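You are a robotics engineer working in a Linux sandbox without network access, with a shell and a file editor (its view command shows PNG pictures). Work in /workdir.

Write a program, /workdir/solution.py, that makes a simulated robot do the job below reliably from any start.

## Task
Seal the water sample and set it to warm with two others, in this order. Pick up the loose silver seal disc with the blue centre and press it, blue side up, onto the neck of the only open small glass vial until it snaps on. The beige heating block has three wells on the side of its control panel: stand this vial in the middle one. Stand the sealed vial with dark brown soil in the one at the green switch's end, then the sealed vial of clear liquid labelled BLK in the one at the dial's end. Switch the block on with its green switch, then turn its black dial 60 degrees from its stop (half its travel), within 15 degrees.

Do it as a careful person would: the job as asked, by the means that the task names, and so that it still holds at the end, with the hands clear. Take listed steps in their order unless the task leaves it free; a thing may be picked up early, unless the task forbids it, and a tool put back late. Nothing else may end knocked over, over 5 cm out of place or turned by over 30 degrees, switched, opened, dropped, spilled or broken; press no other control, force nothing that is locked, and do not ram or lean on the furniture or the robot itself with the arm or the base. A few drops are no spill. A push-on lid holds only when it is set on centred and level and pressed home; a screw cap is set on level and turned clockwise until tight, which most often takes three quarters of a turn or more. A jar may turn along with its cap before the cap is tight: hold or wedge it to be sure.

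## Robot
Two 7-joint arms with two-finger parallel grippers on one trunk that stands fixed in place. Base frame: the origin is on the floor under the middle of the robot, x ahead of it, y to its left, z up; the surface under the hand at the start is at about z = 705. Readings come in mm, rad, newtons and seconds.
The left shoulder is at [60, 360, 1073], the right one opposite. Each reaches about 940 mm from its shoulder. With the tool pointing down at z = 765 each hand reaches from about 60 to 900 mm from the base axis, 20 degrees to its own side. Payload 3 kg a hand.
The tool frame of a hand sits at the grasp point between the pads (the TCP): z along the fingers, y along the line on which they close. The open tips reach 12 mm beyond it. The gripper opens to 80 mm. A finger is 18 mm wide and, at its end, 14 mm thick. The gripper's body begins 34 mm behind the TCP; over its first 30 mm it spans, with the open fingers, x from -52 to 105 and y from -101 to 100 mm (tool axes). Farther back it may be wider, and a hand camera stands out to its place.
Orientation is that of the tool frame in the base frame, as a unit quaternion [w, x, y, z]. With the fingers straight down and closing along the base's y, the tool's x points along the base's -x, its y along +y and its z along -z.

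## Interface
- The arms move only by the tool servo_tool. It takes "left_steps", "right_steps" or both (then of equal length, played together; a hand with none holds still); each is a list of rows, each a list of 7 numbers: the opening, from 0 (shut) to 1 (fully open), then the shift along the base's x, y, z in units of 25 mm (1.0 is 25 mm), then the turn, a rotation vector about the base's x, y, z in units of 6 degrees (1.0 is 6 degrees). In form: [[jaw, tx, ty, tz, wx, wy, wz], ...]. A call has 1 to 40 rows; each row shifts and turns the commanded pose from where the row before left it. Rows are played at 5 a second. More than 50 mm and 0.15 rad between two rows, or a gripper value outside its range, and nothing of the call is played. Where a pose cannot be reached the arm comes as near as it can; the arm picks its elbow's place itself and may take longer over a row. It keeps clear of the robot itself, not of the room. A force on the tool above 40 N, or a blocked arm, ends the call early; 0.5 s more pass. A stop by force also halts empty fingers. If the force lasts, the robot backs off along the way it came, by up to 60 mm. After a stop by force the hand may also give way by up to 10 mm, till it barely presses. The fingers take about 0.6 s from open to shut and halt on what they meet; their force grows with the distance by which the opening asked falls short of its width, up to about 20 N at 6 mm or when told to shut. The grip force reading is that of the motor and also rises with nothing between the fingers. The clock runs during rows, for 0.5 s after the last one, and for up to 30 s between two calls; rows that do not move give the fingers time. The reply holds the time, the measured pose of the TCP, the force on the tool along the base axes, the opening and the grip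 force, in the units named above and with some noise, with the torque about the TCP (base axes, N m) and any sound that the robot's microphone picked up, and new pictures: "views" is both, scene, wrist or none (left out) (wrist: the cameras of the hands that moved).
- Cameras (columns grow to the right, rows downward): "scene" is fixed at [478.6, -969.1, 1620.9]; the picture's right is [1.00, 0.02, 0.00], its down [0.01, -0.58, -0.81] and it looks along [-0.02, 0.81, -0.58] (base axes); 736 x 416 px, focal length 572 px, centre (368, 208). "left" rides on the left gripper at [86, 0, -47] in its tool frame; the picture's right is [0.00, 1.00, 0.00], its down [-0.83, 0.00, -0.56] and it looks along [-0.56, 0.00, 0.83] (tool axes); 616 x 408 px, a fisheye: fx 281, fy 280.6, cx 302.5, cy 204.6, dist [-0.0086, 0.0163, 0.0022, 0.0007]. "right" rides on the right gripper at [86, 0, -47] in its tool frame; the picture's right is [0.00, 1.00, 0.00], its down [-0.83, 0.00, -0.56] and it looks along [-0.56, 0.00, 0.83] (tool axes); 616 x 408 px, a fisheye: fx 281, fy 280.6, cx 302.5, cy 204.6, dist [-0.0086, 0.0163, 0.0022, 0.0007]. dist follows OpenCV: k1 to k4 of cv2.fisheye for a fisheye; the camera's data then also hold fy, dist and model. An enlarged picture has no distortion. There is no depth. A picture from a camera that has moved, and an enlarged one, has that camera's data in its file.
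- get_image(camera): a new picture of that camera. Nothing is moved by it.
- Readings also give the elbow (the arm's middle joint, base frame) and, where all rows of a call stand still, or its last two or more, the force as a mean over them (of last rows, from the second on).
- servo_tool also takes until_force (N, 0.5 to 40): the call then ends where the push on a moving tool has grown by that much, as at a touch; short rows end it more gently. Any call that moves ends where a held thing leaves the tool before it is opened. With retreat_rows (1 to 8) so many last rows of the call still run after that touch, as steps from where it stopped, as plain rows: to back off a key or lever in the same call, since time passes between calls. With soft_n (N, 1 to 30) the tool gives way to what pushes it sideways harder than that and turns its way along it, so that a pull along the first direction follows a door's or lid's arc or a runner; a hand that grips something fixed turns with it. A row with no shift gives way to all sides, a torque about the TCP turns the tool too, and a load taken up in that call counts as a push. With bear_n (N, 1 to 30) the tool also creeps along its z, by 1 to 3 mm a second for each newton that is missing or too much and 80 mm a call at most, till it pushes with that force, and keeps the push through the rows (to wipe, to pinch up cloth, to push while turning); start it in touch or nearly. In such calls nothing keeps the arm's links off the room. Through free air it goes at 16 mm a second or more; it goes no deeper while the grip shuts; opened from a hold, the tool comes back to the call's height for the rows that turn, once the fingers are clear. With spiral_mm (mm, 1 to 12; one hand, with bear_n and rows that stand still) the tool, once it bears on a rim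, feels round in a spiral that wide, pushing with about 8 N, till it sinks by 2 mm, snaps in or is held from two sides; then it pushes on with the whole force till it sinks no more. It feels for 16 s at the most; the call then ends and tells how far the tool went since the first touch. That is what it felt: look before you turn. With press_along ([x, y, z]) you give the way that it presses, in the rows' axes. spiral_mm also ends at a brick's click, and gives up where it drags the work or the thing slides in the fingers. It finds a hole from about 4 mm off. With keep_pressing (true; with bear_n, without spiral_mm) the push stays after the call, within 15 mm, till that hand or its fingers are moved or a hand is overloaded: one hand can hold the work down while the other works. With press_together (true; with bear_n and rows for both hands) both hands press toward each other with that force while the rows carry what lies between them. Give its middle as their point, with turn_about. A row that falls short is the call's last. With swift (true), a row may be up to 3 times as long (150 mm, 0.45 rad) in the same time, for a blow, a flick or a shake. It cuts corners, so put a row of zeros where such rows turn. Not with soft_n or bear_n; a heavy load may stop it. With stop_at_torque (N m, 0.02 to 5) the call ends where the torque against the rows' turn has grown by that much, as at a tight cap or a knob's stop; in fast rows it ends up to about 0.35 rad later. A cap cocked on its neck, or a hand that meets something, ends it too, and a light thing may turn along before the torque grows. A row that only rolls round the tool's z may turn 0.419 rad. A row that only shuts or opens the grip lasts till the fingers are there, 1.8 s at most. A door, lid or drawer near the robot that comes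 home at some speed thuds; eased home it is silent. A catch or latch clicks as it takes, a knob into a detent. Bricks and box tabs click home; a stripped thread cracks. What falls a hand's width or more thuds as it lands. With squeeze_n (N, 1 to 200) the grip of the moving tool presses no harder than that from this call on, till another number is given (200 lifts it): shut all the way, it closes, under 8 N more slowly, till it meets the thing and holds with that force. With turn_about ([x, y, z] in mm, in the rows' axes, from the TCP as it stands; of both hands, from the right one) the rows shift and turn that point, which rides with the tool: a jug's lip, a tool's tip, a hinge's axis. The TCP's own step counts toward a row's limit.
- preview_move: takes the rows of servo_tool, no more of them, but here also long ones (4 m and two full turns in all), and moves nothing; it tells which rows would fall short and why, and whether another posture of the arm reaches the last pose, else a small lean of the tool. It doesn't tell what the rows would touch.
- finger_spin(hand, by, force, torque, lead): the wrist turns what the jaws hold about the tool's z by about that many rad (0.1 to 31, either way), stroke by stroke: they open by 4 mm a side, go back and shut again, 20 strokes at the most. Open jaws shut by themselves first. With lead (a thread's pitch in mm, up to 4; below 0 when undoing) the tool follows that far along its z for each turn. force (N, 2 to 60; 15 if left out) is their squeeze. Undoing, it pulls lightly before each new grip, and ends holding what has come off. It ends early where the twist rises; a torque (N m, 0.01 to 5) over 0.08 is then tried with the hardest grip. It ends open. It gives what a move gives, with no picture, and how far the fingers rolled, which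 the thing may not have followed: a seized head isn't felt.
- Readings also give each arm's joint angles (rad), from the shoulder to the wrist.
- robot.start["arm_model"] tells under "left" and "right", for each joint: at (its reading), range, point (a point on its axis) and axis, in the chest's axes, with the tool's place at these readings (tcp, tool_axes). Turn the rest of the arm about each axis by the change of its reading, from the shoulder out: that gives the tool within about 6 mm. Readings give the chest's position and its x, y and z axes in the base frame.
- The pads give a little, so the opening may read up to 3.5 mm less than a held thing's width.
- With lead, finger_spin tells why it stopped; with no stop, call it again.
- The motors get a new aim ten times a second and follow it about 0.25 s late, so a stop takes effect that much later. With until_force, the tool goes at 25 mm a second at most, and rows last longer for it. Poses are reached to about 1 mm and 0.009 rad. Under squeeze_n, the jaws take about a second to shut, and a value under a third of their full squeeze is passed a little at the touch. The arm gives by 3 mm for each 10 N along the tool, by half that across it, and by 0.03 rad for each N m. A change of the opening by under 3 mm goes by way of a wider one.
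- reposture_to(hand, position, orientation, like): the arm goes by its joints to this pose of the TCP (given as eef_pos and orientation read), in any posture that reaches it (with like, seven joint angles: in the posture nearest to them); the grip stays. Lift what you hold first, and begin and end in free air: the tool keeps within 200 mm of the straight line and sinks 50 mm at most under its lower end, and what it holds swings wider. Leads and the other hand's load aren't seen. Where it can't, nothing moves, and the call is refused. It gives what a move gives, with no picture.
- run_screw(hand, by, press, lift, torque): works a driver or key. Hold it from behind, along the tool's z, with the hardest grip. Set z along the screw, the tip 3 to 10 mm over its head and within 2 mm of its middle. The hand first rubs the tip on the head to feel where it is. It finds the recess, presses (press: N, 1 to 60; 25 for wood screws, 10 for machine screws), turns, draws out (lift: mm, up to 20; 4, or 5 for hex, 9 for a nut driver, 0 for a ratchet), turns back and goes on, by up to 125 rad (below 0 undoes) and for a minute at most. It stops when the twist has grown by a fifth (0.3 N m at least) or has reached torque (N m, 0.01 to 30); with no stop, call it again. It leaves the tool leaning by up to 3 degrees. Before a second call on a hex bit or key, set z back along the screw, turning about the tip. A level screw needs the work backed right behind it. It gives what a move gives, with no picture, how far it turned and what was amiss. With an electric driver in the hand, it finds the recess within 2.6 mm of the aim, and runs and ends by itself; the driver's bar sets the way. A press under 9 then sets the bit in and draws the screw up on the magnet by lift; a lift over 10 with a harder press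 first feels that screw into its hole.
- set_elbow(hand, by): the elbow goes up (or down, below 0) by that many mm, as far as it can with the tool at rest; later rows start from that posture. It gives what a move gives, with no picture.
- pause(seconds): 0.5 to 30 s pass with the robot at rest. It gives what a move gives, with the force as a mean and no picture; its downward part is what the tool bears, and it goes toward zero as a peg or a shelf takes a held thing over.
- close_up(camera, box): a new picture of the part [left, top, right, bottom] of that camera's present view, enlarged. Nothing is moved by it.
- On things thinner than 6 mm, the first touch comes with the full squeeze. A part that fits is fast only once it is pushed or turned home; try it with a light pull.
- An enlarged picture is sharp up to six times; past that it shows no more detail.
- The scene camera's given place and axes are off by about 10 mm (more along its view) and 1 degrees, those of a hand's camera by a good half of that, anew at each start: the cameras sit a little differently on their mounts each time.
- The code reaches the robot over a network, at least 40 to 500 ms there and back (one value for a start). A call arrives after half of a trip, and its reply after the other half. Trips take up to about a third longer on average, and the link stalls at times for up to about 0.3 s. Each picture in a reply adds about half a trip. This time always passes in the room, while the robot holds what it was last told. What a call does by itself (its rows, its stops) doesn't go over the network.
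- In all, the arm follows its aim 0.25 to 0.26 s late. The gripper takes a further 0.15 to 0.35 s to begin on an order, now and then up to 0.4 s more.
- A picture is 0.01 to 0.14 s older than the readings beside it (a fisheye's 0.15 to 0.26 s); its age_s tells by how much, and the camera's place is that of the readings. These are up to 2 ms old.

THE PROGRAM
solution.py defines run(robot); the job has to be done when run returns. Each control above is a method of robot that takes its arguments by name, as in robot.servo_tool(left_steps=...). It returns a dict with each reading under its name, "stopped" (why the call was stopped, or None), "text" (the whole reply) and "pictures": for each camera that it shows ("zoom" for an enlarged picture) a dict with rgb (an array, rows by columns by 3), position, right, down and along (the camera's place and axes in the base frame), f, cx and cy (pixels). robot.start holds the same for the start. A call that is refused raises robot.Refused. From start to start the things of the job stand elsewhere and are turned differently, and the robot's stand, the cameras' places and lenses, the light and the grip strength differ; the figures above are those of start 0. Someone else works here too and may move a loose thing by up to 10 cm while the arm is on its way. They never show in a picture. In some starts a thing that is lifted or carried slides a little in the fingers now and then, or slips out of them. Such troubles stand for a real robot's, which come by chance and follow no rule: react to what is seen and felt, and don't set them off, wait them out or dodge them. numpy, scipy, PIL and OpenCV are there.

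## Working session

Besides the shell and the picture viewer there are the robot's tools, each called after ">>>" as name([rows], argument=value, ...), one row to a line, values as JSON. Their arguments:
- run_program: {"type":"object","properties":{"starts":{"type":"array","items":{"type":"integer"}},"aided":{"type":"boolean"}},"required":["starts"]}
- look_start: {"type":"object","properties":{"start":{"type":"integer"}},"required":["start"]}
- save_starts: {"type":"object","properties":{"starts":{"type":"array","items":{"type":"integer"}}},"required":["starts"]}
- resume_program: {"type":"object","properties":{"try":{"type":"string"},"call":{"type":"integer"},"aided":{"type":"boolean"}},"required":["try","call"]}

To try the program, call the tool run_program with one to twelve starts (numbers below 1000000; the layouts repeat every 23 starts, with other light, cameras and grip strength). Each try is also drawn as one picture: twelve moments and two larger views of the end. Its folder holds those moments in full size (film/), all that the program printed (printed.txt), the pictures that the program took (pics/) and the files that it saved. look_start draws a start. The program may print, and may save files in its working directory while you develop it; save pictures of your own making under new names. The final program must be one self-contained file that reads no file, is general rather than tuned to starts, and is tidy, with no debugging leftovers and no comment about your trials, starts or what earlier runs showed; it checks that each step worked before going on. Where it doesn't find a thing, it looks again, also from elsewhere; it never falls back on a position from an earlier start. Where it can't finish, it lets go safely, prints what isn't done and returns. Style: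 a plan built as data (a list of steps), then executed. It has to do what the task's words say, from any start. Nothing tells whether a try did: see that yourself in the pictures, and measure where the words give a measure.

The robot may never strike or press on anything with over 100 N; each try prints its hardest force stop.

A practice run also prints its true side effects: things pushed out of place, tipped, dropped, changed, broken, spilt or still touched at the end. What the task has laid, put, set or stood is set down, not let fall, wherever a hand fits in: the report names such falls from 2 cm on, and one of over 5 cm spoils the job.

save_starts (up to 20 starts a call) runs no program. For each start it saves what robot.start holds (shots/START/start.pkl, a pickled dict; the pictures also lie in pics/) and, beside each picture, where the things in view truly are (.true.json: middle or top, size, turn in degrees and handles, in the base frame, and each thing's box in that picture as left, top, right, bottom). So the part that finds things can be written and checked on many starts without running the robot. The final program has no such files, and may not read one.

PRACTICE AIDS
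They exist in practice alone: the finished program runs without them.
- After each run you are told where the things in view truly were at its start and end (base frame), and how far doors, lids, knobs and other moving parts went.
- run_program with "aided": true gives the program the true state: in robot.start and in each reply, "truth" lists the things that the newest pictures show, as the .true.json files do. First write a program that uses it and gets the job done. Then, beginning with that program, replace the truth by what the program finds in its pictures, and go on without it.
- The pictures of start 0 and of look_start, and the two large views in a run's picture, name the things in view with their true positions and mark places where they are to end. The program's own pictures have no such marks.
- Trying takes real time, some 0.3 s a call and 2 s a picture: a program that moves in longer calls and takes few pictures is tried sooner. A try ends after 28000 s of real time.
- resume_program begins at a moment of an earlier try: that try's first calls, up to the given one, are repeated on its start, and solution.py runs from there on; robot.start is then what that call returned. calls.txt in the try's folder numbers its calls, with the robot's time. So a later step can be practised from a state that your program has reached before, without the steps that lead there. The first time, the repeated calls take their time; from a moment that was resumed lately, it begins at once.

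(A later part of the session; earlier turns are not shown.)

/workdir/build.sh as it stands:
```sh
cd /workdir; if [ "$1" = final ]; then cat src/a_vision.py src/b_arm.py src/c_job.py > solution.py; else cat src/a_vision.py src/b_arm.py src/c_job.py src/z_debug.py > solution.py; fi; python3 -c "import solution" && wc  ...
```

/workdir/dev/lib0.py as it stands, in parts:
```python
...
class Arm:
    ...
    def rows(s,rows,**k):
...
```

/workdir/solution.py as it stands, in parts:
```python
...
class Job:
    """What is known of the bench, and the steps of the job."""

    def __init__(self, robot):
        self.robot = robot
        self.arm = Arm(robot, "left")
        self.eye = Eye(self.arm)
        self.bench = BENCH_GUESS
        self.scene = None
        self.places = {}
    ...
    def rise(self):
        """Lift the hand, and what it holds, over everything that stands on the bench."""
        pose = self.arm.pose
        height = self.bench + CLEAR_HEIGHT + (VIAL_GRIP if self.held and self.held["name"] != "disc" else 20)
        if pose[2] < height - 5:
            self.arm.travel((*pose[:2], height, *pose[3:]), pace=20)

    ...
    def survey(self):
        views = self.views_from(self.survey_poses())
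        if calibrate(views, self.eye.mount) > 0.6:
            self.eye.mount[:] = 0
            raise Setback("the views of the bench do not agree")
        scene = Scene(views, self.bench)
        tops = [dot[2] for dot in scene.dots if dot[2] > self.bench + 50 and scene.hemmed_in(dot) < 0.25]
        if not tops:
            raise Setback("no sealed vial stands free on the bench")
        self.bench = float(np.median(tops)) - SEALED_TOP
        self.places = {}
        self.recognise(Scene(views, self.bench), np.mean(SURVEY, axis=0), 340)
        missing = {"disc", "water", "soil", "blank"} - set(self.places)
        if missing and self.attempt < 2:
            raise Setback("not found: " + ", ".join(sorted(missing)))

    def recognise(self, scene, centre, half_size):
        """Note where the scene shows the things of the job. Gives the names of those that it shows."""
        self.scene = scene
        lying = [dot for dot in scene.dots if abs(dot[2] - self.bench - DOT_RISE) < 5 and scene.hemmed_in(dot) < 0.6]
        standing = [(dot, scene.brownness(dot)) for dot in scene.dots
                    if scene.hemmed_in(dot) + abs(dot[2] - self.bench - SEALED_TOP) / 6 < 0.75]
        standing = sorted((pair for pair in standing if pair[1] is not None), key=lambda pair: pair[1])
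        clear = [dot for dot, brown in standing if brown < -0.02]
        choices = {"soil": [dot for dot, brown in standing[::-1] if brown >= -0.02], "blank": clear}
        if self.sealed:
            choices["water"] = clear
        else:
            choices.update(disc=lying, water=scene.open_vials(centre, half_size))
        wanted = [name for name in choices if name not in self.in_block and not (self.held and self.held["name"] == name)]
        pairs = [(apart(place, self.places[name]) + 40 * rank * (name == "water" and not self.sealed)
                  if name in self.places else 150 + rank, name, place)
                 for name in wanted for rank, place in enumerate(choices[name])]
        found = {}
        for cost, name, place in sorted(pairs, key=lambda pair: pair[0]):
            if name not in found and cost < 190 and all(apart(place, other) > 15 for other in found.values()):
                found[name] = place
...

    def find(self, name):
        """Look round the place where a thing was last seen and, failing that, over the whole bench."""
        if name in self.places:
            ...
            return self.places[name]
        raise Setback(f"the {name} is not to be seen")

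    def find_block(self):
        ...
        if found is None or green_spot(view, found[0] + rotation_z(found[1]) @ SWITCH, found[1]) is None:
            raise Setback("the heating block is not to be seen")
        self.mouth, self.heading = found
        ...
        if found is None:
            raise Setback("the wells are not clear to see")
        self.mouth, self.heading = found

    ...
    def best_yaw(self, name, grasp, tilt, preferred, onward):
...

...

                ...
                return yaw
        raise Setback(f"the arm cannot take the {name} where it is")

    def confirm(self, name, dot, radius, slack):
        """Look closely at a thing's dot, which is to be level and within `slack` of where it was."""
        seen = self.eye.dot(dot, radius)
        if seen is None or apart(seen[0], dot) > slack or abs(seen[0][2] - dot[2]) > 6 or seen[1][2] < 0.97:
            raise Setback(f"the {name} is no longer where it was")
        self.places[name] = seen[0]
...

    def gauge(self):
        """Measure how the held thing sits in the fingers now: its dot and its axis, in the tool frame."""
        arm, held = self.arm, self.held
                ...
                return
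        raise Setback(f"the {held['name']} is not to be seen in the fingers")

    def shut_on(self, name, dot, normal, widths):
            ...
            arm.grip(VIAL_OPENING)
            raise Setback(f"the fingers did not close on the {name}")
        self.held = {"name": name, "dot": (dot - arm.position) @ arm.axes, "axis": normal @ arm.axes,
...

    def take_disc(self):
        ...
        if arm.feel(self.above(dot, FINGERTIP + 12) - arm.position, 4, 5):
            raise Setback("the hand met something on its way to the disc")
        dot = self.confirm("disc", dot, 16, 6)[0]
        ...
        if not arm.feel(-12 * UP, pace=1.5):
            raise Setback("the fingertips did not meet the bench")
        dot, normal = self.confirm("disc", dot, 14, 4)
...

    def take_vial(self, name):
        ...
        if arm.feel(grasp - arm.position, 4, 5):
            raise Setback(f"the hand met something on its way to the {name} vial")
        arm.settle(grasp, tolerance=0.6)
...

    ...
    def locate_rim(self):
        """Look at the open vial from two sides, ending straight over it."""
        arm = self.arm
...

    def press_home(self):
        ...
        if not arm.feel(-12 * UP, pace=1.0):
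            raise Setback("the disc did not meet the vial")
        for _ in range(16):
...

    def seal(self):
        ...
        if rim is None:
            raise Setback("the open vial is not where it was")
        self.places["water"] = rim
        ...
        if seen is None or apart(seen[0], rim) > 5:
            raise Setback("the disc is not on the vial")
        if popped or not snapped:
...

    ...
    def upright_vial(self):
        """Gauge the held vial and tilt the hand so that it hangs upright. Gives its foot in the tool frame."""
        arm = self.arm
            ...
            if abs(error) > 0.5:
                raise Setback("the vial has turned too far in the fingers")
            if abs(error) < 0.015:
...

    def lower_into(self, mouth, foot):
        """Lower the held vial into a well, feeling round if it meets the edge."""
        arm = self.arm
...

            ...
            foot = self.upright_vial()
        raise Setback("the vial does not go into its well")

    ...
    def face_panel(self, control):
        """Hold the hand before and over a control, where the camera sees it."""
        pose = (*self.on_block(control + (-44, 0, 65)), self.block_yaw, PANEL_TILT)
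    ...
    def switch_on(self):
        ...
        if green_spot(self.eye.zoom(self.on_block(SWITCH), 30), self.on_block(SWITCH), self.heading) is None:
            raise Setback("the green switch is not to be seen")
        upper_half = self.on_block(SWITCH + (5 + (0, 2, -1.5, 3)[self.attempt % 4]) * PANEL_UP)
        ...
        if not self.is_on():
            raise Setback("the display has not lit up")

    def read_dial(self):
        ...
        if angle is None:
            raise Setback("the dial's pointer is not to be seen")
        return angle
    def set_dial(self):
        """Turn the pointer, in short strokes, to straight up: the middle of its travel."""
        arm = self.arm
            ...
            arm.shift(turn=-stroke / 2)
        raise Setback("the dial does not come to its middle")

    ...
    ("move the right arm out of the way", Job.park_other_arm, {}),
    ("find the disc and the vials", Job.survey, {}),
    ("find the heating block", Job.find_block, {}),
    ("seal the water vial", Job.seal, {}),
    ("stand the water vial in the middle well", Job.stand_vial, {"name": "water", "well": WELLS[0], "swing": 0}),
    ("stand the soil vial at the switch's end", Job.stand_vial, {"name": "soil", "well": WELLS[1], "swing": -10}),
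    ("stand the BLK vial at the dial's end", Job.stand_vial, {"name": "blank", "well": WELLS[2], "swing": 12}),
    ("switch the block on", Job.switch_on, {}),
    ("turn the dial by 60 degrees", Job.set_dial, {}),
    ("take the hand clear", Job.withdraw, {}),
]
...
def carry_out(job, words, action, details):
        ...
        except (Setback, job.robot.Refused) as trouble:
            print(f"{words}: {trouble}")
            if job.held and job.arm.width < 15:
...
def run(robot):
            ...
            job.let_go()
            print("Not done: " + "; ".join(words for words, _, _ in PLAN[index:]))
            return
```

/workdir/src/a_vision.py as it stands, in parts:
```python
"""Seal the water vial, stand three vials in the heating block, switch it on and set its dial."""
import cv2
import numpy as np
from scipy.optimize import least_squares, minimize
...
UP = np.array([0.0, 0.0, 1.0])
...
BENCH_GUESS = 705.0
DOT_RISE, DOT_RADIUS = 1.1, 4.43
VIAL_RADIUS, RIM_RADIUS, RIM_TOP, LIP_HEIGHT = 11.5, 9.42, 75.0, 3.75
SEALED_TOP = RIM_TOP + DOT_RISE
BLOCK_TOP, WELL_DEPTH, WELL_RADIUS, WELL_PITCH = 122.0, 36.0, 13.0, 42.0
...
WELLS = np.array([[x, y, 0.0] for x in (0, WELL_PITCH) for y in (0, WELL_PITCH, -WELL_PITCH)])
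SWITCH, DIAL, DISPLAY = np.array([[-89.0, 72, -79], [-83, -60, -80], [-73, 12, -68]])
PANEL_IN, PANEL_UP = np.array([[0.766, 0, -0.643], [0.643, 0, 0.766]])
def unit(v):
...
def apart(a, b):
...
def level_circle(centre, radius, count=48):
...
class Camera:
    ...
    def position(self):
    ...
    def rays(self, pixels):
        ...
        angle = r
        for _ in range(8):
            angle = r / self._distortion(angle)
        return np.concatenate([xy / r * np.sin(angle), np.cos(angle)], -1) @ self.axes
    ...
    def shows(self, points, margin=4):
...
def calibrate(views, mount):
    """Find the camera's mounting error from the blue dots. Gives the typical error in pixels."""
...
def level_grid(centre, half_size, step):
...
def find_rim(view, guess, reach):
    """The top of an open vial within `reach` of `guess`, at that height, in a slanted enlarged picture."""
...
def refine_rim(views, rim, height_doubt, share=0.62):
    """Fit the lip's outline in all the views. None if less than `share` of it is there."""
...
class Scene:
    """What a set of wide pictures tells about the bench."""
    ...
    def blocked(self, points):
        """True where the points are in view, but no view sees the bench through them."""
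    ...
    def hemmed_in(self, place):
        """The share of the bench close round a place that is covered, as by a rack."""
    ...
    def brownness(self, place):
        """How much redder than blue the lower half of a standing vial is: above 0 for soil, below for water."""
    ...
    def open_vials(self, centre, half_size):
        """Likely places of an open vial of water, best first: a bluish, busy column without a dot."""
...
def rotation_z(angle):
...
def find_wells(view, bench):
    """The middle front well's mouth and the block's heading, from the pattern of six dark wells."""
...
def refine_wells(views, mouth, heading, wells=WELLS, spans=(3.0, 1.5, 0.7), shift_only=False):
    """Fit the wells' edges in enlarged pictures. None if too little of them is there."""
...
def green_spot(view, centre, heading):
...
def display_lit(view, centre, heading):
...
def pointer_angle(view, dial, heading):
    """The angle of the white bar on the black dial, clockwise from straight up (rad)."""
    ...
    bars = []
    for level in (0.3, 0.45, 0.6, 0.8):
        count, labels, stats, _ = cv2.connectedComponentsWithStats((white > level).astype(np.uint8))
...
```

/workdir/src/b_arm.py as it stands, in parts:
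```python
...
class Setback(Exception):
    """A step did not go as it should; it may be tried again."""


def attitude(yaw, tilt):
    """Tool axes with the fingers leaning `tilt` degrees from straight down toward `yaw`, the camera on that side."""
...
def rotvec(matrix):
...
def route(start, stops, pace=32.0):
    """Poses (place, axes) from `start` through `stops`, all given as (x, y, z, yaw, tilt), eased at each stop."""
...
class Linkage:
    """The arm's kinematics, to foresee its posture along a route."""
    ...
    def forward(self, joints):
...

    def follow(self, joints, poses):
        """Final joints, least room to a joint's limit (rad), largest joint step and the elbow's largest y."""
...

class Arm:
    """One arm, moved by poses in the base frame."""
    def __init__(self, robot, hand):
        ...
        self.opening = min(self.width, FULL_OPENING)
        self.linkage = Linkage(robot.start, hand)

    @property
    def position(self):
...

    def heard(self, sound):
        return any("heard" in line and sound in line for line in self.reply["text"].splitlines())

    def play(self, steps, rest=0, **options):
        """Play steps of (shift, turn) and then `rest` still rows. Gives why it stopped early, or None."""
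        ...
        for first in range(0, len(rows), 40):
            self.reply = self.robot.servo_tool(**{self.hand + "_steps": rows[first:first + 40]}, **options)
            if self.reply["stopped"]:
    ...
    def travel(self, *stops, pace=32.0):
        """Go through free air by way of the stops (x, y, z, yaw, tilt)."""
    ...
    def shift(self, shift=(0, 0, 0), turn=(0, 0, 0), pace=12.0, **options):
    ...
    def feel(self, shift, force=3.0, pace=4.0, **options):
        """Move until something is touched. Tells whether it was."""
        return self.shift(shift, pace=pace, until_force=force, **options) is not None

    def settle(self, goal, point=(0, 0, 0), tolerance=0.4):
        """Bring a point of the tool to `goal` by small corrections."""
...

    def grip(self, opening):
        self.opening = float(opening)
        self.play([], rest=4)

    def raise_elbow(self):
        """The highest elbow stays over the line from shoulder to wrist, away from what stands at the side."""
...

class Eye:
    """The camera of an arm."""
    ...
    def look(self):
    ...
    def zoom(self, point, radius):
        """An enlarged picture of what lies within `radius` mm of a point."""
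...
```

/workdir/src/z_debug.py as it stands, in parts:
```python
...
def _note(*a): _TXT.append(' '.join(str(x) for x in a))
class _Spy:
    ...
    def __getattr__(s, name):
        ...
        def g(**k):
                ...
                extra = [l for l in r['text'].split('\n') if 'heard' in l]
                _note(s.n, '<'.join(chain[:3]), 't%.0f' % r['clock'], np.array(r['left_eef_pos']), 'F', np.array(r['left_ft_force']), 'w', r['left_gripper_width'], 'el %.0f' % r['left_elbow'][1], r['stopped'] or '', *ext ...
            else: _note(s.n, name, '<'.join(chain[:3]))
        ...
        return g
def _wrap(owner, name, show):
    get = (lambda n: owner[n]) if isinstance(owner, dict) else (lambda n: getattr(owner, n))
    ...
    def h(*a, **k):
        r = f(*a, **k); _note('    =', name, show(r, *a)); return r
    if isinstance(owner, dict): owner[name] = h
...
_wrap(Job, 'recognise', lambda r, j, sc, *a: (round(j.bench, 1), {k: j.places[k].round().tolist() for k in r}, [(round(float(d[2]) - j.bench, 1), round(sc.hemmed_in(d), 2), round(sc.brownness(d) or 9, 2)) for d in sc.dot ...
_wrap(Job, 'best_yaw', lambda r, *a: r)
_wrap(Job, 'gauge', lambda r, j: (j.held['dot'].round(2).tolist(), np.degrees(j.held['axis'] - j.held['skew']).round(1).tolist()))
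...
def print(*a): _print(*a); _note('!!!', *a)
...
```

```bash
cd /workdir && cp -r src src_v1 && python3 - <<'E'
p='src/a_vision.py';s=open(p).read()
s=s.replace("for level in (0.3, 0.45, 0.6, 0.8):","for level in np.geomspace(0.15, 1.5, 14):")
open(p,'w').write(s)

p='src/b_arm.py';s=open(p).read()
s=s.replace('''    """A step did not go as it should; it may be tried again."""
''','''    """A step did not go as it should. It is tried again, after going `back` by so many steps."""

    def __init__(self, message, back=0):
        super().__init__(message)
        self.back = back
''')
a=s.index('    def follow(self');b=s.index('class Arm:')
s=s[:a]+'''    def step_toward(self, joints, place, tool):
        """Joints nearer to a pose, and the way in which they can move without moving the tool."""
        tcp, now, points, axes = self.forward(joints)
        jacobian = np.r_[np.cross(axes, tcp - points).T / 300, axes.T]
        left, gains, right = np.linalg.svd(jacobian)
        error = np.r_[(place - tcp) / 300, rotvec(tool @ now.T)]
        return joints + (error @ left * gains / (gains ** 2 + 1e-4)) @ right[:6], right[6]

    def strain(self, joints, poses):
        """How near the arm comes along the poses to a limit, a jerk or the room at its left: under 1 is at ease."""
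        worst = 0.0
        for place, tool in poses:
            before = joints
            for _ in range(2):
                joints = self.step_toward(joints, place, tool)[0]
            tcp, _, points, axes = self.forward(joints)
            shoulder, elbow, wrist = points[[0, 3, 5]]
            side = max(elbow[1] + 60 * abs(axes[3, 1]), wrist[1] + 60 * abs(axes[5, 1]))
            room = np.minimum(joints - self.range[:, 0], self.range[:, 1] - joints).min()
            worst = max(worst, 1 + (side - abs(shoulder[1]) + 10) / 60, 1 + (shoulder[2] - elbow[2]) / 150,
                        1 + (0.15 - room) / 0.15, np.abs(joints - before).max() / 0.5, np.linalg.norm(place - tcp) / 5)
        return worst

    def swivel(self, joints, sense):
        """Postures, ever farther from this one, with the elbow swung one way and the tool where it is."""
        place, tool = self.forward(joints)[:2]
        postures, heading = [], None
        for count in range(1, 21):
            joints, free = self.step_toward(joints, place, tool)
            heading = sense * free if heading is None else free * np.sign(free @ heading)
            joints = self.step_toward(joints + 0.12 * heading, place, tool)[0]
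            if np.minimum(joints - self.range[:, 0], self.range[:, 1] - joints).min() < 0.05:
                break
            if count % 2 == 0:
                postures.append(joints)
        return postures

    def best_swivel(self, joints, poses):
        """The least strain along the poses, and the postures through which to swing the elbow first to get it."""
        best = (self.strain(joints, poses), [])
        if best[0] > 1:
            ways = [self.swivel(joints, sense) for sense in (1, -1)]
            choices = [(self.strain(way[i], poses), way[:i + 1]) for way in ways for i in range(len(way))]
            best = min([best, *choices], key=lambda choice: max(choice[0], 0.4) + 0.03 * len(choice[1]))
        return best


'''+s[b:]
s=s.replace('''        self.linkage = Linkage(robot.start, hand)
''','''        self.linkage = Linkage(robot.start, hand)
        self.sounds = []
''')
a=s.index('    def heard(self');b=s.index('    def play(')
s=s[:a]+'''    def take_in(self, reply):
        self.reply = reply
        self.sounds += re.findall(r"\\w+", " ".join(re.findall(r"^heard:(.*)", reply["text"], re.M)))

'''+s[b:]
s=s.replace('''            self.reply = self.robot.servo_tool(**{self.hand + "_steps": rows[first:first + 40]}, **options)''','''            self.take_in(self.robot.servo_tool(**{self.hand + "_steps": rows[first:first + 40]}, **options))''')
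s=s.replace('''        return self.shift(shift, pace=pace, until_force=force, **options) is not None
''','''        stopped = self.shift(shift, pace=pace, until_force=force, **options)
        if stopped and "force" not in stopped:
            raise Setback(f"a move was stopped ({stopped})")
        return bool(stopped)
''')
s=s.replace("for _ in range(8):\n            error = goal","for _ in range(7):\n            error = goal")
s=s.replace('''    def grip(self, opening):
        self.opening = float(opening)
        self.play([], rest=4)
''','''    def grip(self, opening, **options):
        self.opening = float(opening)
        self.play([], rest=4, **options)
''')
a=s.index('    def raise_elbow(');b=s.index('class Eye:')
s=s[:a]+'''    def foresee(self, *stops):
        return self.linkage.best_swivel(self.joints, route(self.pose, stops, 60.0))

    def prepare(self, *stops):
        """Swing the elbow, if need be, to where the arm can pass through the stops at ease."""
        postures = self.foresee(*stops)[1]
        place, orientation = self.position.tolist(), list(self.reply[self.hand + "_orientation"])
        for like in postures[::-1][::2][::-1]:
            self.take_in(self.robot.reposture_to(hand=self.hand, position=place, orientation=orientation,
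                                                 like=like.tolist()))


'''+s[b:]
open(p,'w').write(s)
p='src/a_vision.py';s=open(p).read()
s=s.replace('import cv2\n','import re\n\nimport cv2\n',1)
open(p,'w').write(s)
E
cat > src/c_job.py <<'E'


# Poses (x, y, z, yaw, tilt) that show the whole bench from many sides.
SURVEY = [(470, 190, 990, 180, 19), (490, -100, 990, 180, 19), (440, -150, 900, 135, 0),
          (420, -90, 960, 95, 32), (440, 130, 940, 70, 5), (370, 40, 990, 15, 19)]
BENCH_MIDDLE = np.mean(SURVEY, axis=0)[:3]
BLOCK_VIEWS = [(690, 100, 975, 10, 32), (650, 170, 990, 10, 38), (660, 40, 990, 5, 38)]
READY, PARKED = (480, 130, 1030), (380, -500, 1080)
VIAL_TILT, VIAL_GRIP, VIAL_OPENING, DISC_OPENING, PANEL_TILT = 40.0, 62.0, 44.0, 38.0, 35.0
DISC_SQUEEZE, FULL_SQUEEZE = 5.0, 200.0
FINGERTIP, CLEAR_HEIGHT = 12.0, 125.0

# Points on the lower side of the open hand, in the tool frame.
HAND = np.array([(x, y, z) for x, z in ((19, -34), (-19, -34), (-25, -67), (-30, -100)) for y in range(-102, 103, 12)]
                + [(x, y, z) for x, z in ((-52, -46), (-52, -81), (-36, -46)) for y in (-12, 12)]
                + [(x, y, z) for x, z in ((45, -36), (70, -35), (93, -34), (109, -57)) for y in (-30, -10, 10, 30)]
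                + [(x, side * y, z) for x in (-9, 9) for side in (-1, 1) for y, z in ((35, 12), (35, -2), (48, -22))],
                float)


class Job:
    """What is known of the bench, and the steps of the job."""

    def __init__(self, robot):
        self.robot = robot
        self.arm = Arm(robot, "left")
        self.eye = Eye(self.arm)
        self.bench = BENCH_GUESS
        self.scene = None
        self.places = {}
        self.capped, self.in_block = False, []
        self.mouth, self.heading = None, 0.0
        self.held = None
        self.attempt = 0

    # ---------------------------------------------------------------- moving and looking

    def above(self, place, height):
        return np.array([place[0], place[1], self.bench + height])

    def rise(self):
        """Lift the hand, and what it holds, over everything that stands on the bench."""
        pose = self.arm.pose
        height = self.bench + CLEAR_HEIGHT + (VIAL_GRIP if self.held and self.held["name"] != "disc" else 30)
        if pose[2] < height - 5:
            self.arm.travel((*pose[:2], height, *pose[3:]), pace=20)

    def go(self, *stops, then=(), pace=32.0):
        """Go over the bench by way of the stops, in a posture that also suits the poses that come `then`."""
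        self.rise()
        self.arm.prepare(*stops, *then)
        self.arm.travel(*stops, pace=pace)

    def views_from(self, poses):
        views = []
        for index, pose in enumerate(poses):
            self.go(pose, then=poses[index + 1:index + 3])
            views.append(self.eye.look())
        self.eye.white = np.median([view.white for view in views], axis=0)
        return views

    def survey_poses(self):
        offset = np.array([(0, 0, 0), (-35, 30, 20), (35, -30, -20), (0, 0, 40)][self.attempt % 4] + (0, 0))
        return [pose + offset for pose in SURVEY]

    def survey(self):
        views = self.views_from(self.survey_poses())
        if calibrate(views, self.eye.mount) > 0.6:
            self.eye.mount[:] = 0
            raise Setback("the views of the bench do not agree")
        scene = Scene(views, self.bench)
        tops = [dot[2] for dot in scene.dots if dot[2] > self.bench + 50 and scene.hemmed_in(dot) < 0.25]
        if not tops:
            raise Setback("no sealed vial stands free on the bench")
        self.bench = float(np.median(tops)) - SEALED_TOP
        self.places = {}
        self.recognise(Scene(views, self.bench), BENCH_MIDDLE, 340)
        missing = {"disc", "water", "soil", "blank"} - set(self.places)
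        if missing and self.attempt < 2:
            raise Setback("not found: " + ", ".join(sorted(missing)))

    def recognise(self, scene, centre, half_size):
        """Note where the scene shows the things of the job. Gives the names of those that it shows."""
        self.scene = scene
        lying = [dot for dot in scene.dots if abs(dot[2] - self.bench - DOT_RISE) < 5 and scene.hemmed_in(dot) < 0.6]
        standing = [(dot, scene.brownness(dot)) for dot in scene.dots
                    if scene.hemmed_in(dot) + abs(dot[2] - self.bench - SEALED_TOP) / 6 < 0.75]
        standing = sorted((pair for pair in standing if pair[1] is not None), key=lambda pair: pair[1])
        clear = [dot for dot, brown in standing if brown < -0.02]
        choices = {"soil": [dot for dot, brown in standing[::-1] if brown >= -0.02], "blank": clear}
        if self.capped:
            choices["water"] = clear
        else:
            choices.update(disc=lying, water=scene.open_vials(centre, half_size))
        wanted = [name for name in choices if name not in self.in_block and not (self.held and self.held["name"] == name)]
        pairs = [(apart(place, self.places[name]) + 40 * rank * (name == "water" and not self.capped)
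                  if name in self.places else 150 + rank, name, place)
                 for name in wanted for rank, place in enumerate(choices[name])]
        found = {}
        for cost, name, place in sorted(pairs, key=lambda pair: pair[0]):
            if name not in found and cost < 190 and all(apart(place, other) > 15 for other in found.values()):
                found[name] = place
        self.places.update(found)
        return set(found)

    def find(self, name):
        """Look round the place where a thing was last seen and, failing that, over the whole bench."""
        if name in self.places:
            x, y = np.clip(self.places[name][:2] - [65, 35], (350, -180), (560, 170))
            height = self.bench + 250
            poses = [(x + dx, y + dy, height, 30, 19) for dx, dy in ((-25, 70), (-25, -70), (55, 0))]
            if name in self.recognise(Scene(self.views_from(poses), self.bench), self.places[name], 140):
                return self.places[name]
            del self.places[name]
        if name in self.recognise(Scene(self.views_from(self.survey_poses()), self.bench), BENCH_MIDDLE, 340):
            return self.places[name]
        raise Setback(f"the {name} is not to be seen")

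    def find_block(self):
        view = self.views_from([BLOCK_VIEWS[self.attempt % len(BLOCK_VIEWS)]])[0]
        found = find_wells(view, self.bench)
        if found is None or green_spot(view, found[0] + rotation_z(found[1]) @ SWITCH, found[1]) is None:
            raise Setback("the heating block is not to be seen")
        self.mouth, self.heading = found
        self.go((*self.on_block((-45, 0, 85)), self.block_yaw, VIAL_TILT), then=[self.staging(WELLS[0])])
        found = refine_wells([self.eye.zoom(self.on_block(WELLS.mean(0)), 75)], self.mouth, self.heading)
        self.arm.travel(self.staging(WELLS[0]))
        if found is None:
            raise Setback("the wells are not clear to see")
        self.mouth, self.heading = found

    def on_block(self, offset):
        return self.mouth + rotation_z(self.heading) @ np.asarray(offset, float)

    @property
    def block_yaw(self):
        return float(np.degrees(self.heading))

    # ---------------------------------------------------------------- taking things up

    def best_approach(self, name, grasp, tilt, preferred):
        """Poses over and at a grasp, with the yaw that leaves the hand most room and that the arm can follow."""
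        step, levels = 4.0, np.arange(35.0, 130, 15)
        grid = level_grid(self.above(grasp, 0), 160, step)
        away = np.linalg.norm(grid[..., :2] - grasp[:2], axis=-1) > 28
        room = [step * cv2.distanceTransform((~(self.scene.blocked(grid + level * UP) & away)).astype(np.uint8),
                                             cv2.DIST_L2, 3) for level in levels]
        vials = [place for other, place in self.places.items() if other not in (name, "disc", *self.in_block)]
        vials += [dot for dot in self.scene.dots if dot[2] > self.bench + 50 and apart(dot, self.places[name]) > 20]

        def merit(yaw):
            points = grasp + HAND @ attitude(yaw, tilt).T
            low = points[points[:, 2] < self.bench + SEALED_TOP + 12]
            from_vials = min([np.linalg.norm(low[:, :2] - vial[:2], axis=1).min() - VIAL_RADIUS for vial in vials] + [25])
            i, j = np.clip(np.rint((points - grid[0, 0])[:, :2] / step).astype(int), 0, len(grid) - 1).T
            level = np.clip(np.searchsorted(levels, points[:, 2] - self.bench) - 1, 0, len(levels) - 1)
            from_rest = np.minimum(np.array(room)[level, i, j], 20)
            return 2 * from_vials + 0.5 * from_rest.min() + 2 * from_rest.mean() - 0.08 * abs(yaw - preferred)

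        choices = []
        for yaw in sorted(range(-20, 211, 10), key=merit, reverse=True):
            poses = (*self.above(grasp, CLEAR_HEIGHT + 35), yaw, tilt), (*grasp, yaw, tilt)
            strain = self.arm.foresee(*poses)[0]
            choices.append((merit(yaw) - 40 * max(strain - 1, 0), strain, poses))
            if strain <= 1:
                break
        _, strain, poses = max(choices, key=lambda choice: choice[0])
        if strain > 1.7:
            raise Setback(f"the arm cannot take the {name} where it is")
        return poses

    def confirm(self, name, dot, radius, slack):
        """Look closely at a thing's dot, which is to be level and within `slack` of where it was."""
        seen = self.eye.dot(dot, radius)
        if seen is None or apart(seen[0], dot) > slack or abs(seen[0][2] - dot[2]) > 6 or seen[1][2] < 0.97:
            raise Setback(f"the {name} is no longer where it was")
        self.places[name] = seen[0]
        return seen

    def check_hold(self):
        if self.held and self.arm.width < 15:
            self.held = None
        if self.held is None:
            raise Setback("it has left the fingers", back=1)

    def gauge(self):
        """Measure how the held thing sits in the fingers now: its dot and its axis, in the tool frame."""
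        self.check_hold()
        arm, held = self.arm, self.held
        for radius in (14, 40):
            seen = self.eye.dot(arm.position + arm.axes @ held["dot"], radius, arm.axes @ held["axis"])
            if seen is not None:
                held["dot"], held["axis"] = (seen[0] - arm.position) @ arm.axes, seen[1] @ arm.axes
                return
        raise Setback(f"the {held['name']} is not to be seen in the fingers")

    def shut_on(self, name, dot, normal, widths, squeeze):
        arm = self.arm
        arm.grip(0, squeeze_n=squeeze)
        if not widths[0] < arm.width < widths[1]:
            arm.grip(VIAL_OPENING)
            raise Setback(f"the fingers did not close on the {name}")
        self.held = {"name": name, "dot": (dot - arm.position) @ arm.axes, "axis": normal @ arm.axes,
                     "skew": (normal - UP) @ arm.axes, "from": arm.pose}

    def take_disc(self):
        arm = self.arm
        dot = self.above(self.find("disc"), DOT_RISE)
        over, grasp = self.best_approach("disc", self.above(dot, FINGERTIP), 0, 110)
        arm.opening = DISC_OPENING
        self.go(over, then=[grasp])
        dot = self.above(self.confirm("disc", dot, 30, 10)[0], DOT_RISE)
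        arm.travel((*self.above(dot, 100), *grasp[3:]))
        if arm.feel(self.above(dot, FINGERTIP + 12) - arm.position, 4, 5):
            raise Setback("the hand met something on its way to the disc")
        dot = self.confirm("disc", dot, 16, 6)[0]
        arm.settle(dot + (FINGERTIP + 5) * UP, tolerance=0.6)
        if not arm.feel(-12 * UP, pace=1.5):
            raise Setback("the fingertips did not meet the bench")
        self.shut_on("disc", *self.confirm("disc", dot, 14, 4), (17, 24), DISC_SQUEEZE)

    def take_vial(self, name):
        arm = self.arm
        dot = self.above(self.find(name), SEALED_TOP)
        over, grasp = self.best_approach(name, self.above(dot, VIAL_GRIP), VIAL_TILT, 50)
        arm.opening = VIAL_OPENING
        self.go(over, then=[grasp])
        dot = self.confirm(name, dot, 25, 10)[0]
        arm.travel((*(dot + 36 * UP), *grasp[3:]), pace=15)
        dot = self.confirm(name, dot, 16, 6)[0]
        grasp = dot - (SEALED_TOP - VIAL_GRIP) * UP
        if arm.feel(grasp - arm.position, 4, 5):
            raise Setback(f"the hand met something on its way to the {name} vial")
        arm.settle(grasp, tolerance=0.6)
        self.shut_on(name, *self.confirm(name, dot, 14, 4), (19, 25), FULL_SQUEEZE)
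        if name == "water" and self.last_sound() == "pop":
            self.let_go()
            raise Setback("the disc has come loose", back=1)

    # ---------------------------------------------------------------- sealing

    def last_sound(self):
        return next((sound for sound in reversed(self.arm.sounds) if sound in ("snap", "pop")), None)

    def locate_rim(self):
        """Look at the open vial from two sides, ending straight over it."""
        arm = self.arm
        yaw = self.held["from"][3] + (0, 0, -35, 35)[self.attempt % 4]
        rim = self.above(self.places["water"], RIM_TOP)
        aside = attitude(yaw, 0) @ (-10, 55, 0)
        aside *= np.sign(aside @ (BENCH_MIDDLE - rim) + 1e-6)
        self.go((*(rim + aside + 58 * UP), yaw, 0), then=[(*rim, yaw, 0)])
        first = self.eye.zoom(rim, 26)
        rim = find_rim(first, rim, 13)
        if rim is None:
            return None
        arm.travel((*(rim + 38 * UP), yaw, 0), pace=20)
        second = self.eye.zoom(rim, 18)
        again = find_rim(second, rim, 5)
        if again is None or apart(rim, again) > 3:
            return None
        return refine_rim([first, second], (rim + again) / 2, 3.0, 0.35)

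    def set_disc_on(self):
        """Set the disc lightly on the open vial and open the fingers."""
        arm = self.arm
        self.check_hold()
        rim = self.locate_rim() if "water" in self.places and self.attempt == 0 else None
        if rim is None:
            self.find("water")
            rim = self.locate_rim()
        if rim is None:
            raise Setback("the open vial is not where it was")
        self.places["water"] = rim
        self.gauge()
        lean = np.cross(arm.axes @ (self.held["axis"] - self.held["skew"]), UP)
        if np.linalg.norm(lean) > 0.05:
            arm.shift(turn=lean)
        arm.settle(rim + (DOT_RISE + 6) * UP, self.held["dot"], 0.4)
        self.gauge()
        arm.settle(rim + (DOT_RISE + 6) * UP, self.held["dot"], 0.6)
        if not arm.feel(-10 * UP, 2.0, 1.0):
            raise Setback("the disc did not meet the vial")
        arm.grip(28)
        self.held, self.capped = None, True
        del self.places["disc"]

    def disc_on_vial(self):
        """The disc's dot, seen from straight over the vial."""
        arm, rim = self.arm, self.above(self.places["water"], RIM_TOP)
        arm.travel((*arm.position[:2], rim[2] + 36, arm.pose[3], 0), (*(rim + 36 * UP), arm.pose[3], 0), pace=10)
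        seen = self.eye.dot(rim + DOT_RISE * UP) or self.eye.dot(rim + DOT_RISE * UP, 25)
        if seen is None:
            self.capped = False
            self.places["disc"] = rim
            raise Setback("the disc is not on the vial", back=2)
        return seen

    def press_disc(self):
        """Press on the disc's middle with the shut fingertips. If it is off centre, take it up again."""
        arm = self.arm
        dot, normal = self.disc_on_vial()
        if self.last_sound() == "snap":
            return
        if apart(dot, self.places["water"]) < 3 and self.attempt % 3 < 2:
            arm.grip(0, squeeze_n=FULL_SQUEEZE)
            arm.settle(dot + (FINGERTIP + 7) * UP, tolerance=0.6)
            arm.feel(-14 * UP, 9 + 3 * (self.attempt % 3), 0.8)
            arm.shift(12 * UP, pace=3)
            arm.opening = DISC_OPENING
            self.disc_on_vial()
            if self.last_sound() != "snap":
                raise Setback("the disc has not snapped on")
            return
        arm.grip(DISC_OPENING)
        arm.settle(dot + (FINGERTIP - DOT_RISE) * UP, tolerance=0.6)
        self.shut_on("disc", dot, normal, (17, 24), DISC_SQUEEZE)
        self.capped = False
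        raise Setback("the disc has to be set on anew", back=1)

    # ---------------------------------------------------------------- the heating block

    def staging(self, well):
        return (*self.on_block(well + (-110, 0, 25 + VIAL_GRIP)), self.block_yaw + 10, VIAL_TILT)

    def upright_vial(self):
        """Gauge the held vial and tilt the hand so that it hangs upright. Gives its foot in the tool frame."""
        arm = self.arm
        for _ in range(3):
            self.gauge()
            axis = unit((self.held["axis"] - self.held["skew"]) * (1, 0, 1))
            error = np.arcsin(np.cross(arm.axes @ axis, UP) @ arm.axes[:, 1])
            if abs(error) > 0.5:
                raise Setback("the vial has turned too far in the fingers")
            if abs(error) < 0.015:
                break
            arm.shift(turn=error * arm.axes[:, 1])
        return self.held["dot"] - SEALED_TOP * axis

    def lower_into(self, mouth, foot):
        """Lower the held vial into a well, feeling round if it meets the edge."""
        arm = self.arm
        offsets = np.r_[np.zeros((1, 3)), level_circle(np.zeros(3), 1.4, 5), level_circle(np.zeros(3), 2.8, 8)]

        def depth():
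            return mouth[2] - (arm.position + arm.axes @ foot)[2]

        for offset in offsets:
            arm.settle(mouth + offset + 3.5 * UP, foot, 0.45)
            arm.feel(-(WELL_DEPTH + 9) * UP, pace=3.0)
            if 6 < depth() < WELL_DEPTH - 3.5:
                arm.feel(-(WELL_DEPTH + 5 - depth()) * UP, 8, 2.0, soft_n=2)
            if depth() >= WELL_DEPTH - 3.5:
                return
            arm.shift((max(depth(), 0) + 6) * UP)
            foot = self.upright_vial()
        raise Setback("the vial does not go into its well")

    def stand_vial(self, well, swing):
        """Stand the held vial in a well, the hand swung so that its fingers pass the vial in the middle."""
        arm, yaw = self.arm, self.block_yaw + swing
        self.check_hold()
        self.go(self.staging(well))
        foot = self.upright_vial()
        tilt = arm.pose[4]
        hover = self.on_block(well) + 20 * UP - attitude(yaw, tilt) @ foot
        self.go((*arm.position[:2], max(hover[2], arm.position[2]), yaw, tilt), (*hover, yaw, tilt), pace=20,
                then=[(*(hover - (20 + WELL_DEPTH) * UP), yaw, tilt), self.staging(well)])
        found = refine_wells([self.eye.zoom(self.on_block(WELLS[3]), 70)], self.mouth, self.heading, WELLS[3:],
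                             shift_only=True)
        if found is None:
            raise Setback("the wells are not clear to see")
        self.lower_into(found[0] + rotation_z(self.heading) @ well, self.upright_vial())
        arm.grip(2 * VIAL_RADIUS + 5.5)
        self.in_block.append(self.held["name"])
        self.held = None
        arm.shift(-30 * arm.axes[:, 2] + 8 * UP, pace=6)
        arm.shift(25 * UP, rest=1)

    def check_well(self, well):
        """See that a vial stands in the well, on its floor."""
        arm, top = self.arm, self.on_block(well) + (SEALED_TOP - WELL_DEPTH) * UP
        if self.attempt:
            arm.travel((*self.on_block(well + (-40, 12 * (-1) ** self.attempt, 90)), self.block_yaw, 30), pace=20)
        seen = self.eye.dot(top)
        arm.travel(self.staging(well))
        if seen is None or apart(seen[0], top) > 7 or abs(seen[0][2] - top[2]) > 5:
            if self.attempt % 3 < 2:
                raise Setback("the vial is not to be seen in its well")
            self.in_block.pop()
            raise Setback("the vial is not in its well", back=2)

    def face_panel(self, control):
        """Hold the hand before and over a control, where the camera sees it."""
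        pose = (*self.on_block(control + (-44, 0, 65)), self.block_yaw, PANEL_TILT)
        over = (*pose[:2], self.bench + CLEAR_HEIGHT + 35, *pose[3:])
        if apart(self.arm.position, pose) > 30:
            self.go(over, then=[pose, (*self.on_block(control), *pose[3:])], pace=22)
        self.arm.travel(pose, pace=22)

    def is_on(self):
        return display_lit(self.eye.look(), self.on_block(DISPLAY), self.heading)

    def switch_on(self):
        arm = self.arm
        inward = rotation_z(self.heading) @ PANEL_IN
        arm.opening = 0.0
        self.face_panel(SWITCH)
        if self.is_on():
            return
        if green_spot(self.eye.zoom(self.on_block(SWITCH), 30), self.on_block(SWITCH), self.heading) is None:
            raise Setback("the green switch is not to be seen")
        upper_half = self.on_block(SWITCH + (5 + (0, 2, -1.5, 3)[self.attempt % 4]) * PANEL_UP)
        tip = np.array([8, 0, FINGERTIP])
        arm.settle(upper_half - 12 * inward, tip, 0.6)
        arm.feel(20 * inward, 6 + 2 * self.attempt, 1.0)
        arm.shift(-15 * inward)
        self.face_panel(SWITCH)
        if not self.is_on():
            raise Setback("the display has not lit up")

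    def read_dial(self):
        dial = self.on_block(DIAL)
        for aside in (0, 15, -15):
            self.face_panel(DIAL + (0, aside, 0))
            angle = pointer_angle(self.eye.zoom(self.on_block(DIAL - 15 * PANEL_IN), 26), dial, self.heading)
            if angle is not None and abs(angle) < np.radians(70):
                return angle
        raise Setback("the dial's pointer is not to be seen")

    def set_dial(self):
        """Turn the pointer, in short strokes, to straight up: the middle of its travel."""
        arm = self.arm
        inward = rotation_z(self.heading) @ PANEL_IN
        arm.opening = DISC_OPENING
        for _ in range(3):
            remaining = -self.read_dial()
            if abs(remaining) < np.radians(5):
                return
            strokes = int(abs(remaining) / np.radians(33)) + 1
            stroke = remaining / strokes * inward
            grasp = self.on_block(DIAL) - 17.5 * inward
            arm.shift(turn=-stroke / 2)
            arm.settle(grasp - 24 * inward, tolerance=0.6)
            arm.feel(24 * inward, 4)
            for count in range(strokes):
                if count:
                    arm.shift(turn=-stroke)
                arm.grip(0)
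                if 14 < arm.width < 28:
                    arm.shift(turn=stroke)
                arm.grip(DISC_OPENING)
            arm.shift(-26 * inward)
            arm.shift(turn=-stroke / 2)
        raise Setback("the dial does not come to its middle")

    # ---------------------------------------------------------------- beginning and end

    def make_room(self):
        other = Arm(self.robot, "right")
        other.travel((*PARKED, *other.pose[3:]))
        self.arm.travel((*READY, *self.arm.pose[3:]))

    def let_go(self):
        """Set down what is held where it was taken up, and open the fingers."""
        arm = self.arm
        if self.held and arm.width > 15 and np.linalg.norm(arm.position - self.held["from"][:3]) > 3:
            origin = self.held["from"]
            self.go((*self.above(origin, CLEAR_HEIGHT + VIAL_GRIP), *origin[3:]), then=[origin])
            arm.feel(origin[:3] - 10 * UP - arm.position)
        arm.grip(VIAL_OPENING)
        self.held = None

    def withdraw(self):
        self.go((*READY, 30, 19))


def stand_in_well(name, words, well, swing):
    return [(f"pick up {words[0]}", Job.take_vial, {"name": name}),
            (f"stand {words[0]} in {words[1]}", Job.stand_vial, {"well": well, "swing": swing}),
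            (f"check {words[1]}", Job.check_well, {"well": well})]


# What is to be done: the step in words, how it is done and with what.
PLAN = [
    ("move the arms to their places", Job.make_room, {}),
    ("find the disc and the vials", Job.survey, {}),
    ("find the heating block", Job.find_block, {}),
    ("pick up the disc", Job.take_disc, {}),
    ("set the disc on the open vial", Job.set_disc_on, {}),
    ("press the disc until it snaps on", Job.press_disc, {}),
    *stand_in_well("water", ("the water vial", "the middle well"), WELLS[0], 0),
    *stand_in_well("soil", ("the soil vial", "the well at the switch's end"), WELLS[1], -10),
    *stand_in_well("blank", ("the BLK vial", "the well at the dial's end"), WELLS[2], 12),
    ("switch the block on", Job.switch_on, {}),
    ("turn the dial by 60 degrees", Job.set_dial, {}),
    ("take the hand clear", Job.withdraw, {}),
]
ATTEMPTS = 7


def run(robot):
    job, index, setbacks = Job(robot), 0, [0] * len(PLAN)
    while index < len(PLAN) and max(setbacks) < ATTEMPTS:
        words, action, details = PLAN[index]
        job.attempt = setbacks[index]
        try:
            action(job, **details)
            index += 1
        except (Setback, robot.Refused) as trouble:
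            print(f"{words}: {trouble}")
            setbacks[index] += 1
            index -= getattr(trouble, "back", 0)
    if index < len(PLAN):
        for action in (job.let_go, job.withdraw):
            try:
                action()
            except (Setback, robot.Refused) as trouble:
                print(trouble)
        print("Not done: " + "; ".join(words for words, _, _ in PLAN[index:]))
E
python3 - <<'E'
p='/workdir/src/z_debug.py';s=open(p).read()
s=s.replace("_wrap(Job, 'best_yaw', lambda r, *a: r)","_wrap(Job, 'best_approach', lambda r, *a: r[0][3])\n_wrap(Linkage, 'best_swivel', lambda r, k, j, p: (round(float(k.strain(j, p)), 2), round(float(r[0]), 2), len(r[1])))")
s=s.replace("r['stopped'] or ''","(r['stopped'] or '').replace('the force on the tool changed by as much as was asked', 'TOUCH').split('; the commanded')[0].replace('stopped in ', '').replace(' (left hand)', '')")
s=s.replace("def _wrap(owner","def _wrap(owner",1).replace("r = f(*a, **k); _note('    =', name, show(r, *a)); return r","r = f(*a, **k); t = show(r, *a)\n        if not (name == 'best_swivel' and t[0] <= 1): _note('    =', name, t)\n        return r")
open(p,'w').write(s)
E
sh build.sh
```

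```text
1276 solution.py
```

```bash
cd /workdir; ls; ls runs | tail -5; wc -l src/*.py; cat build.sh
```

```text
build.sh
dev
pics
runs
shots
solution.py
src
src_v1
start0
tmp
020_start33
021_start31
022_start25
023_start25
024_start25
  481 src/a_vision.py
  222 src/b_arm.py
  520 src/c_job.py
   25 src/x1.py
   53 src/z_debug.py
 1301 total
cd /workdir; if [ "$1" = final ]; then cat src/a_vision.py src/b_arm.py src/c_job.py > solution.py; else cat src/a_vision.py src/b_arm.py src/c_job.py src/z_debug.py > solution.py; fi; python3 -c "import solution" && wc -l solution.py
```

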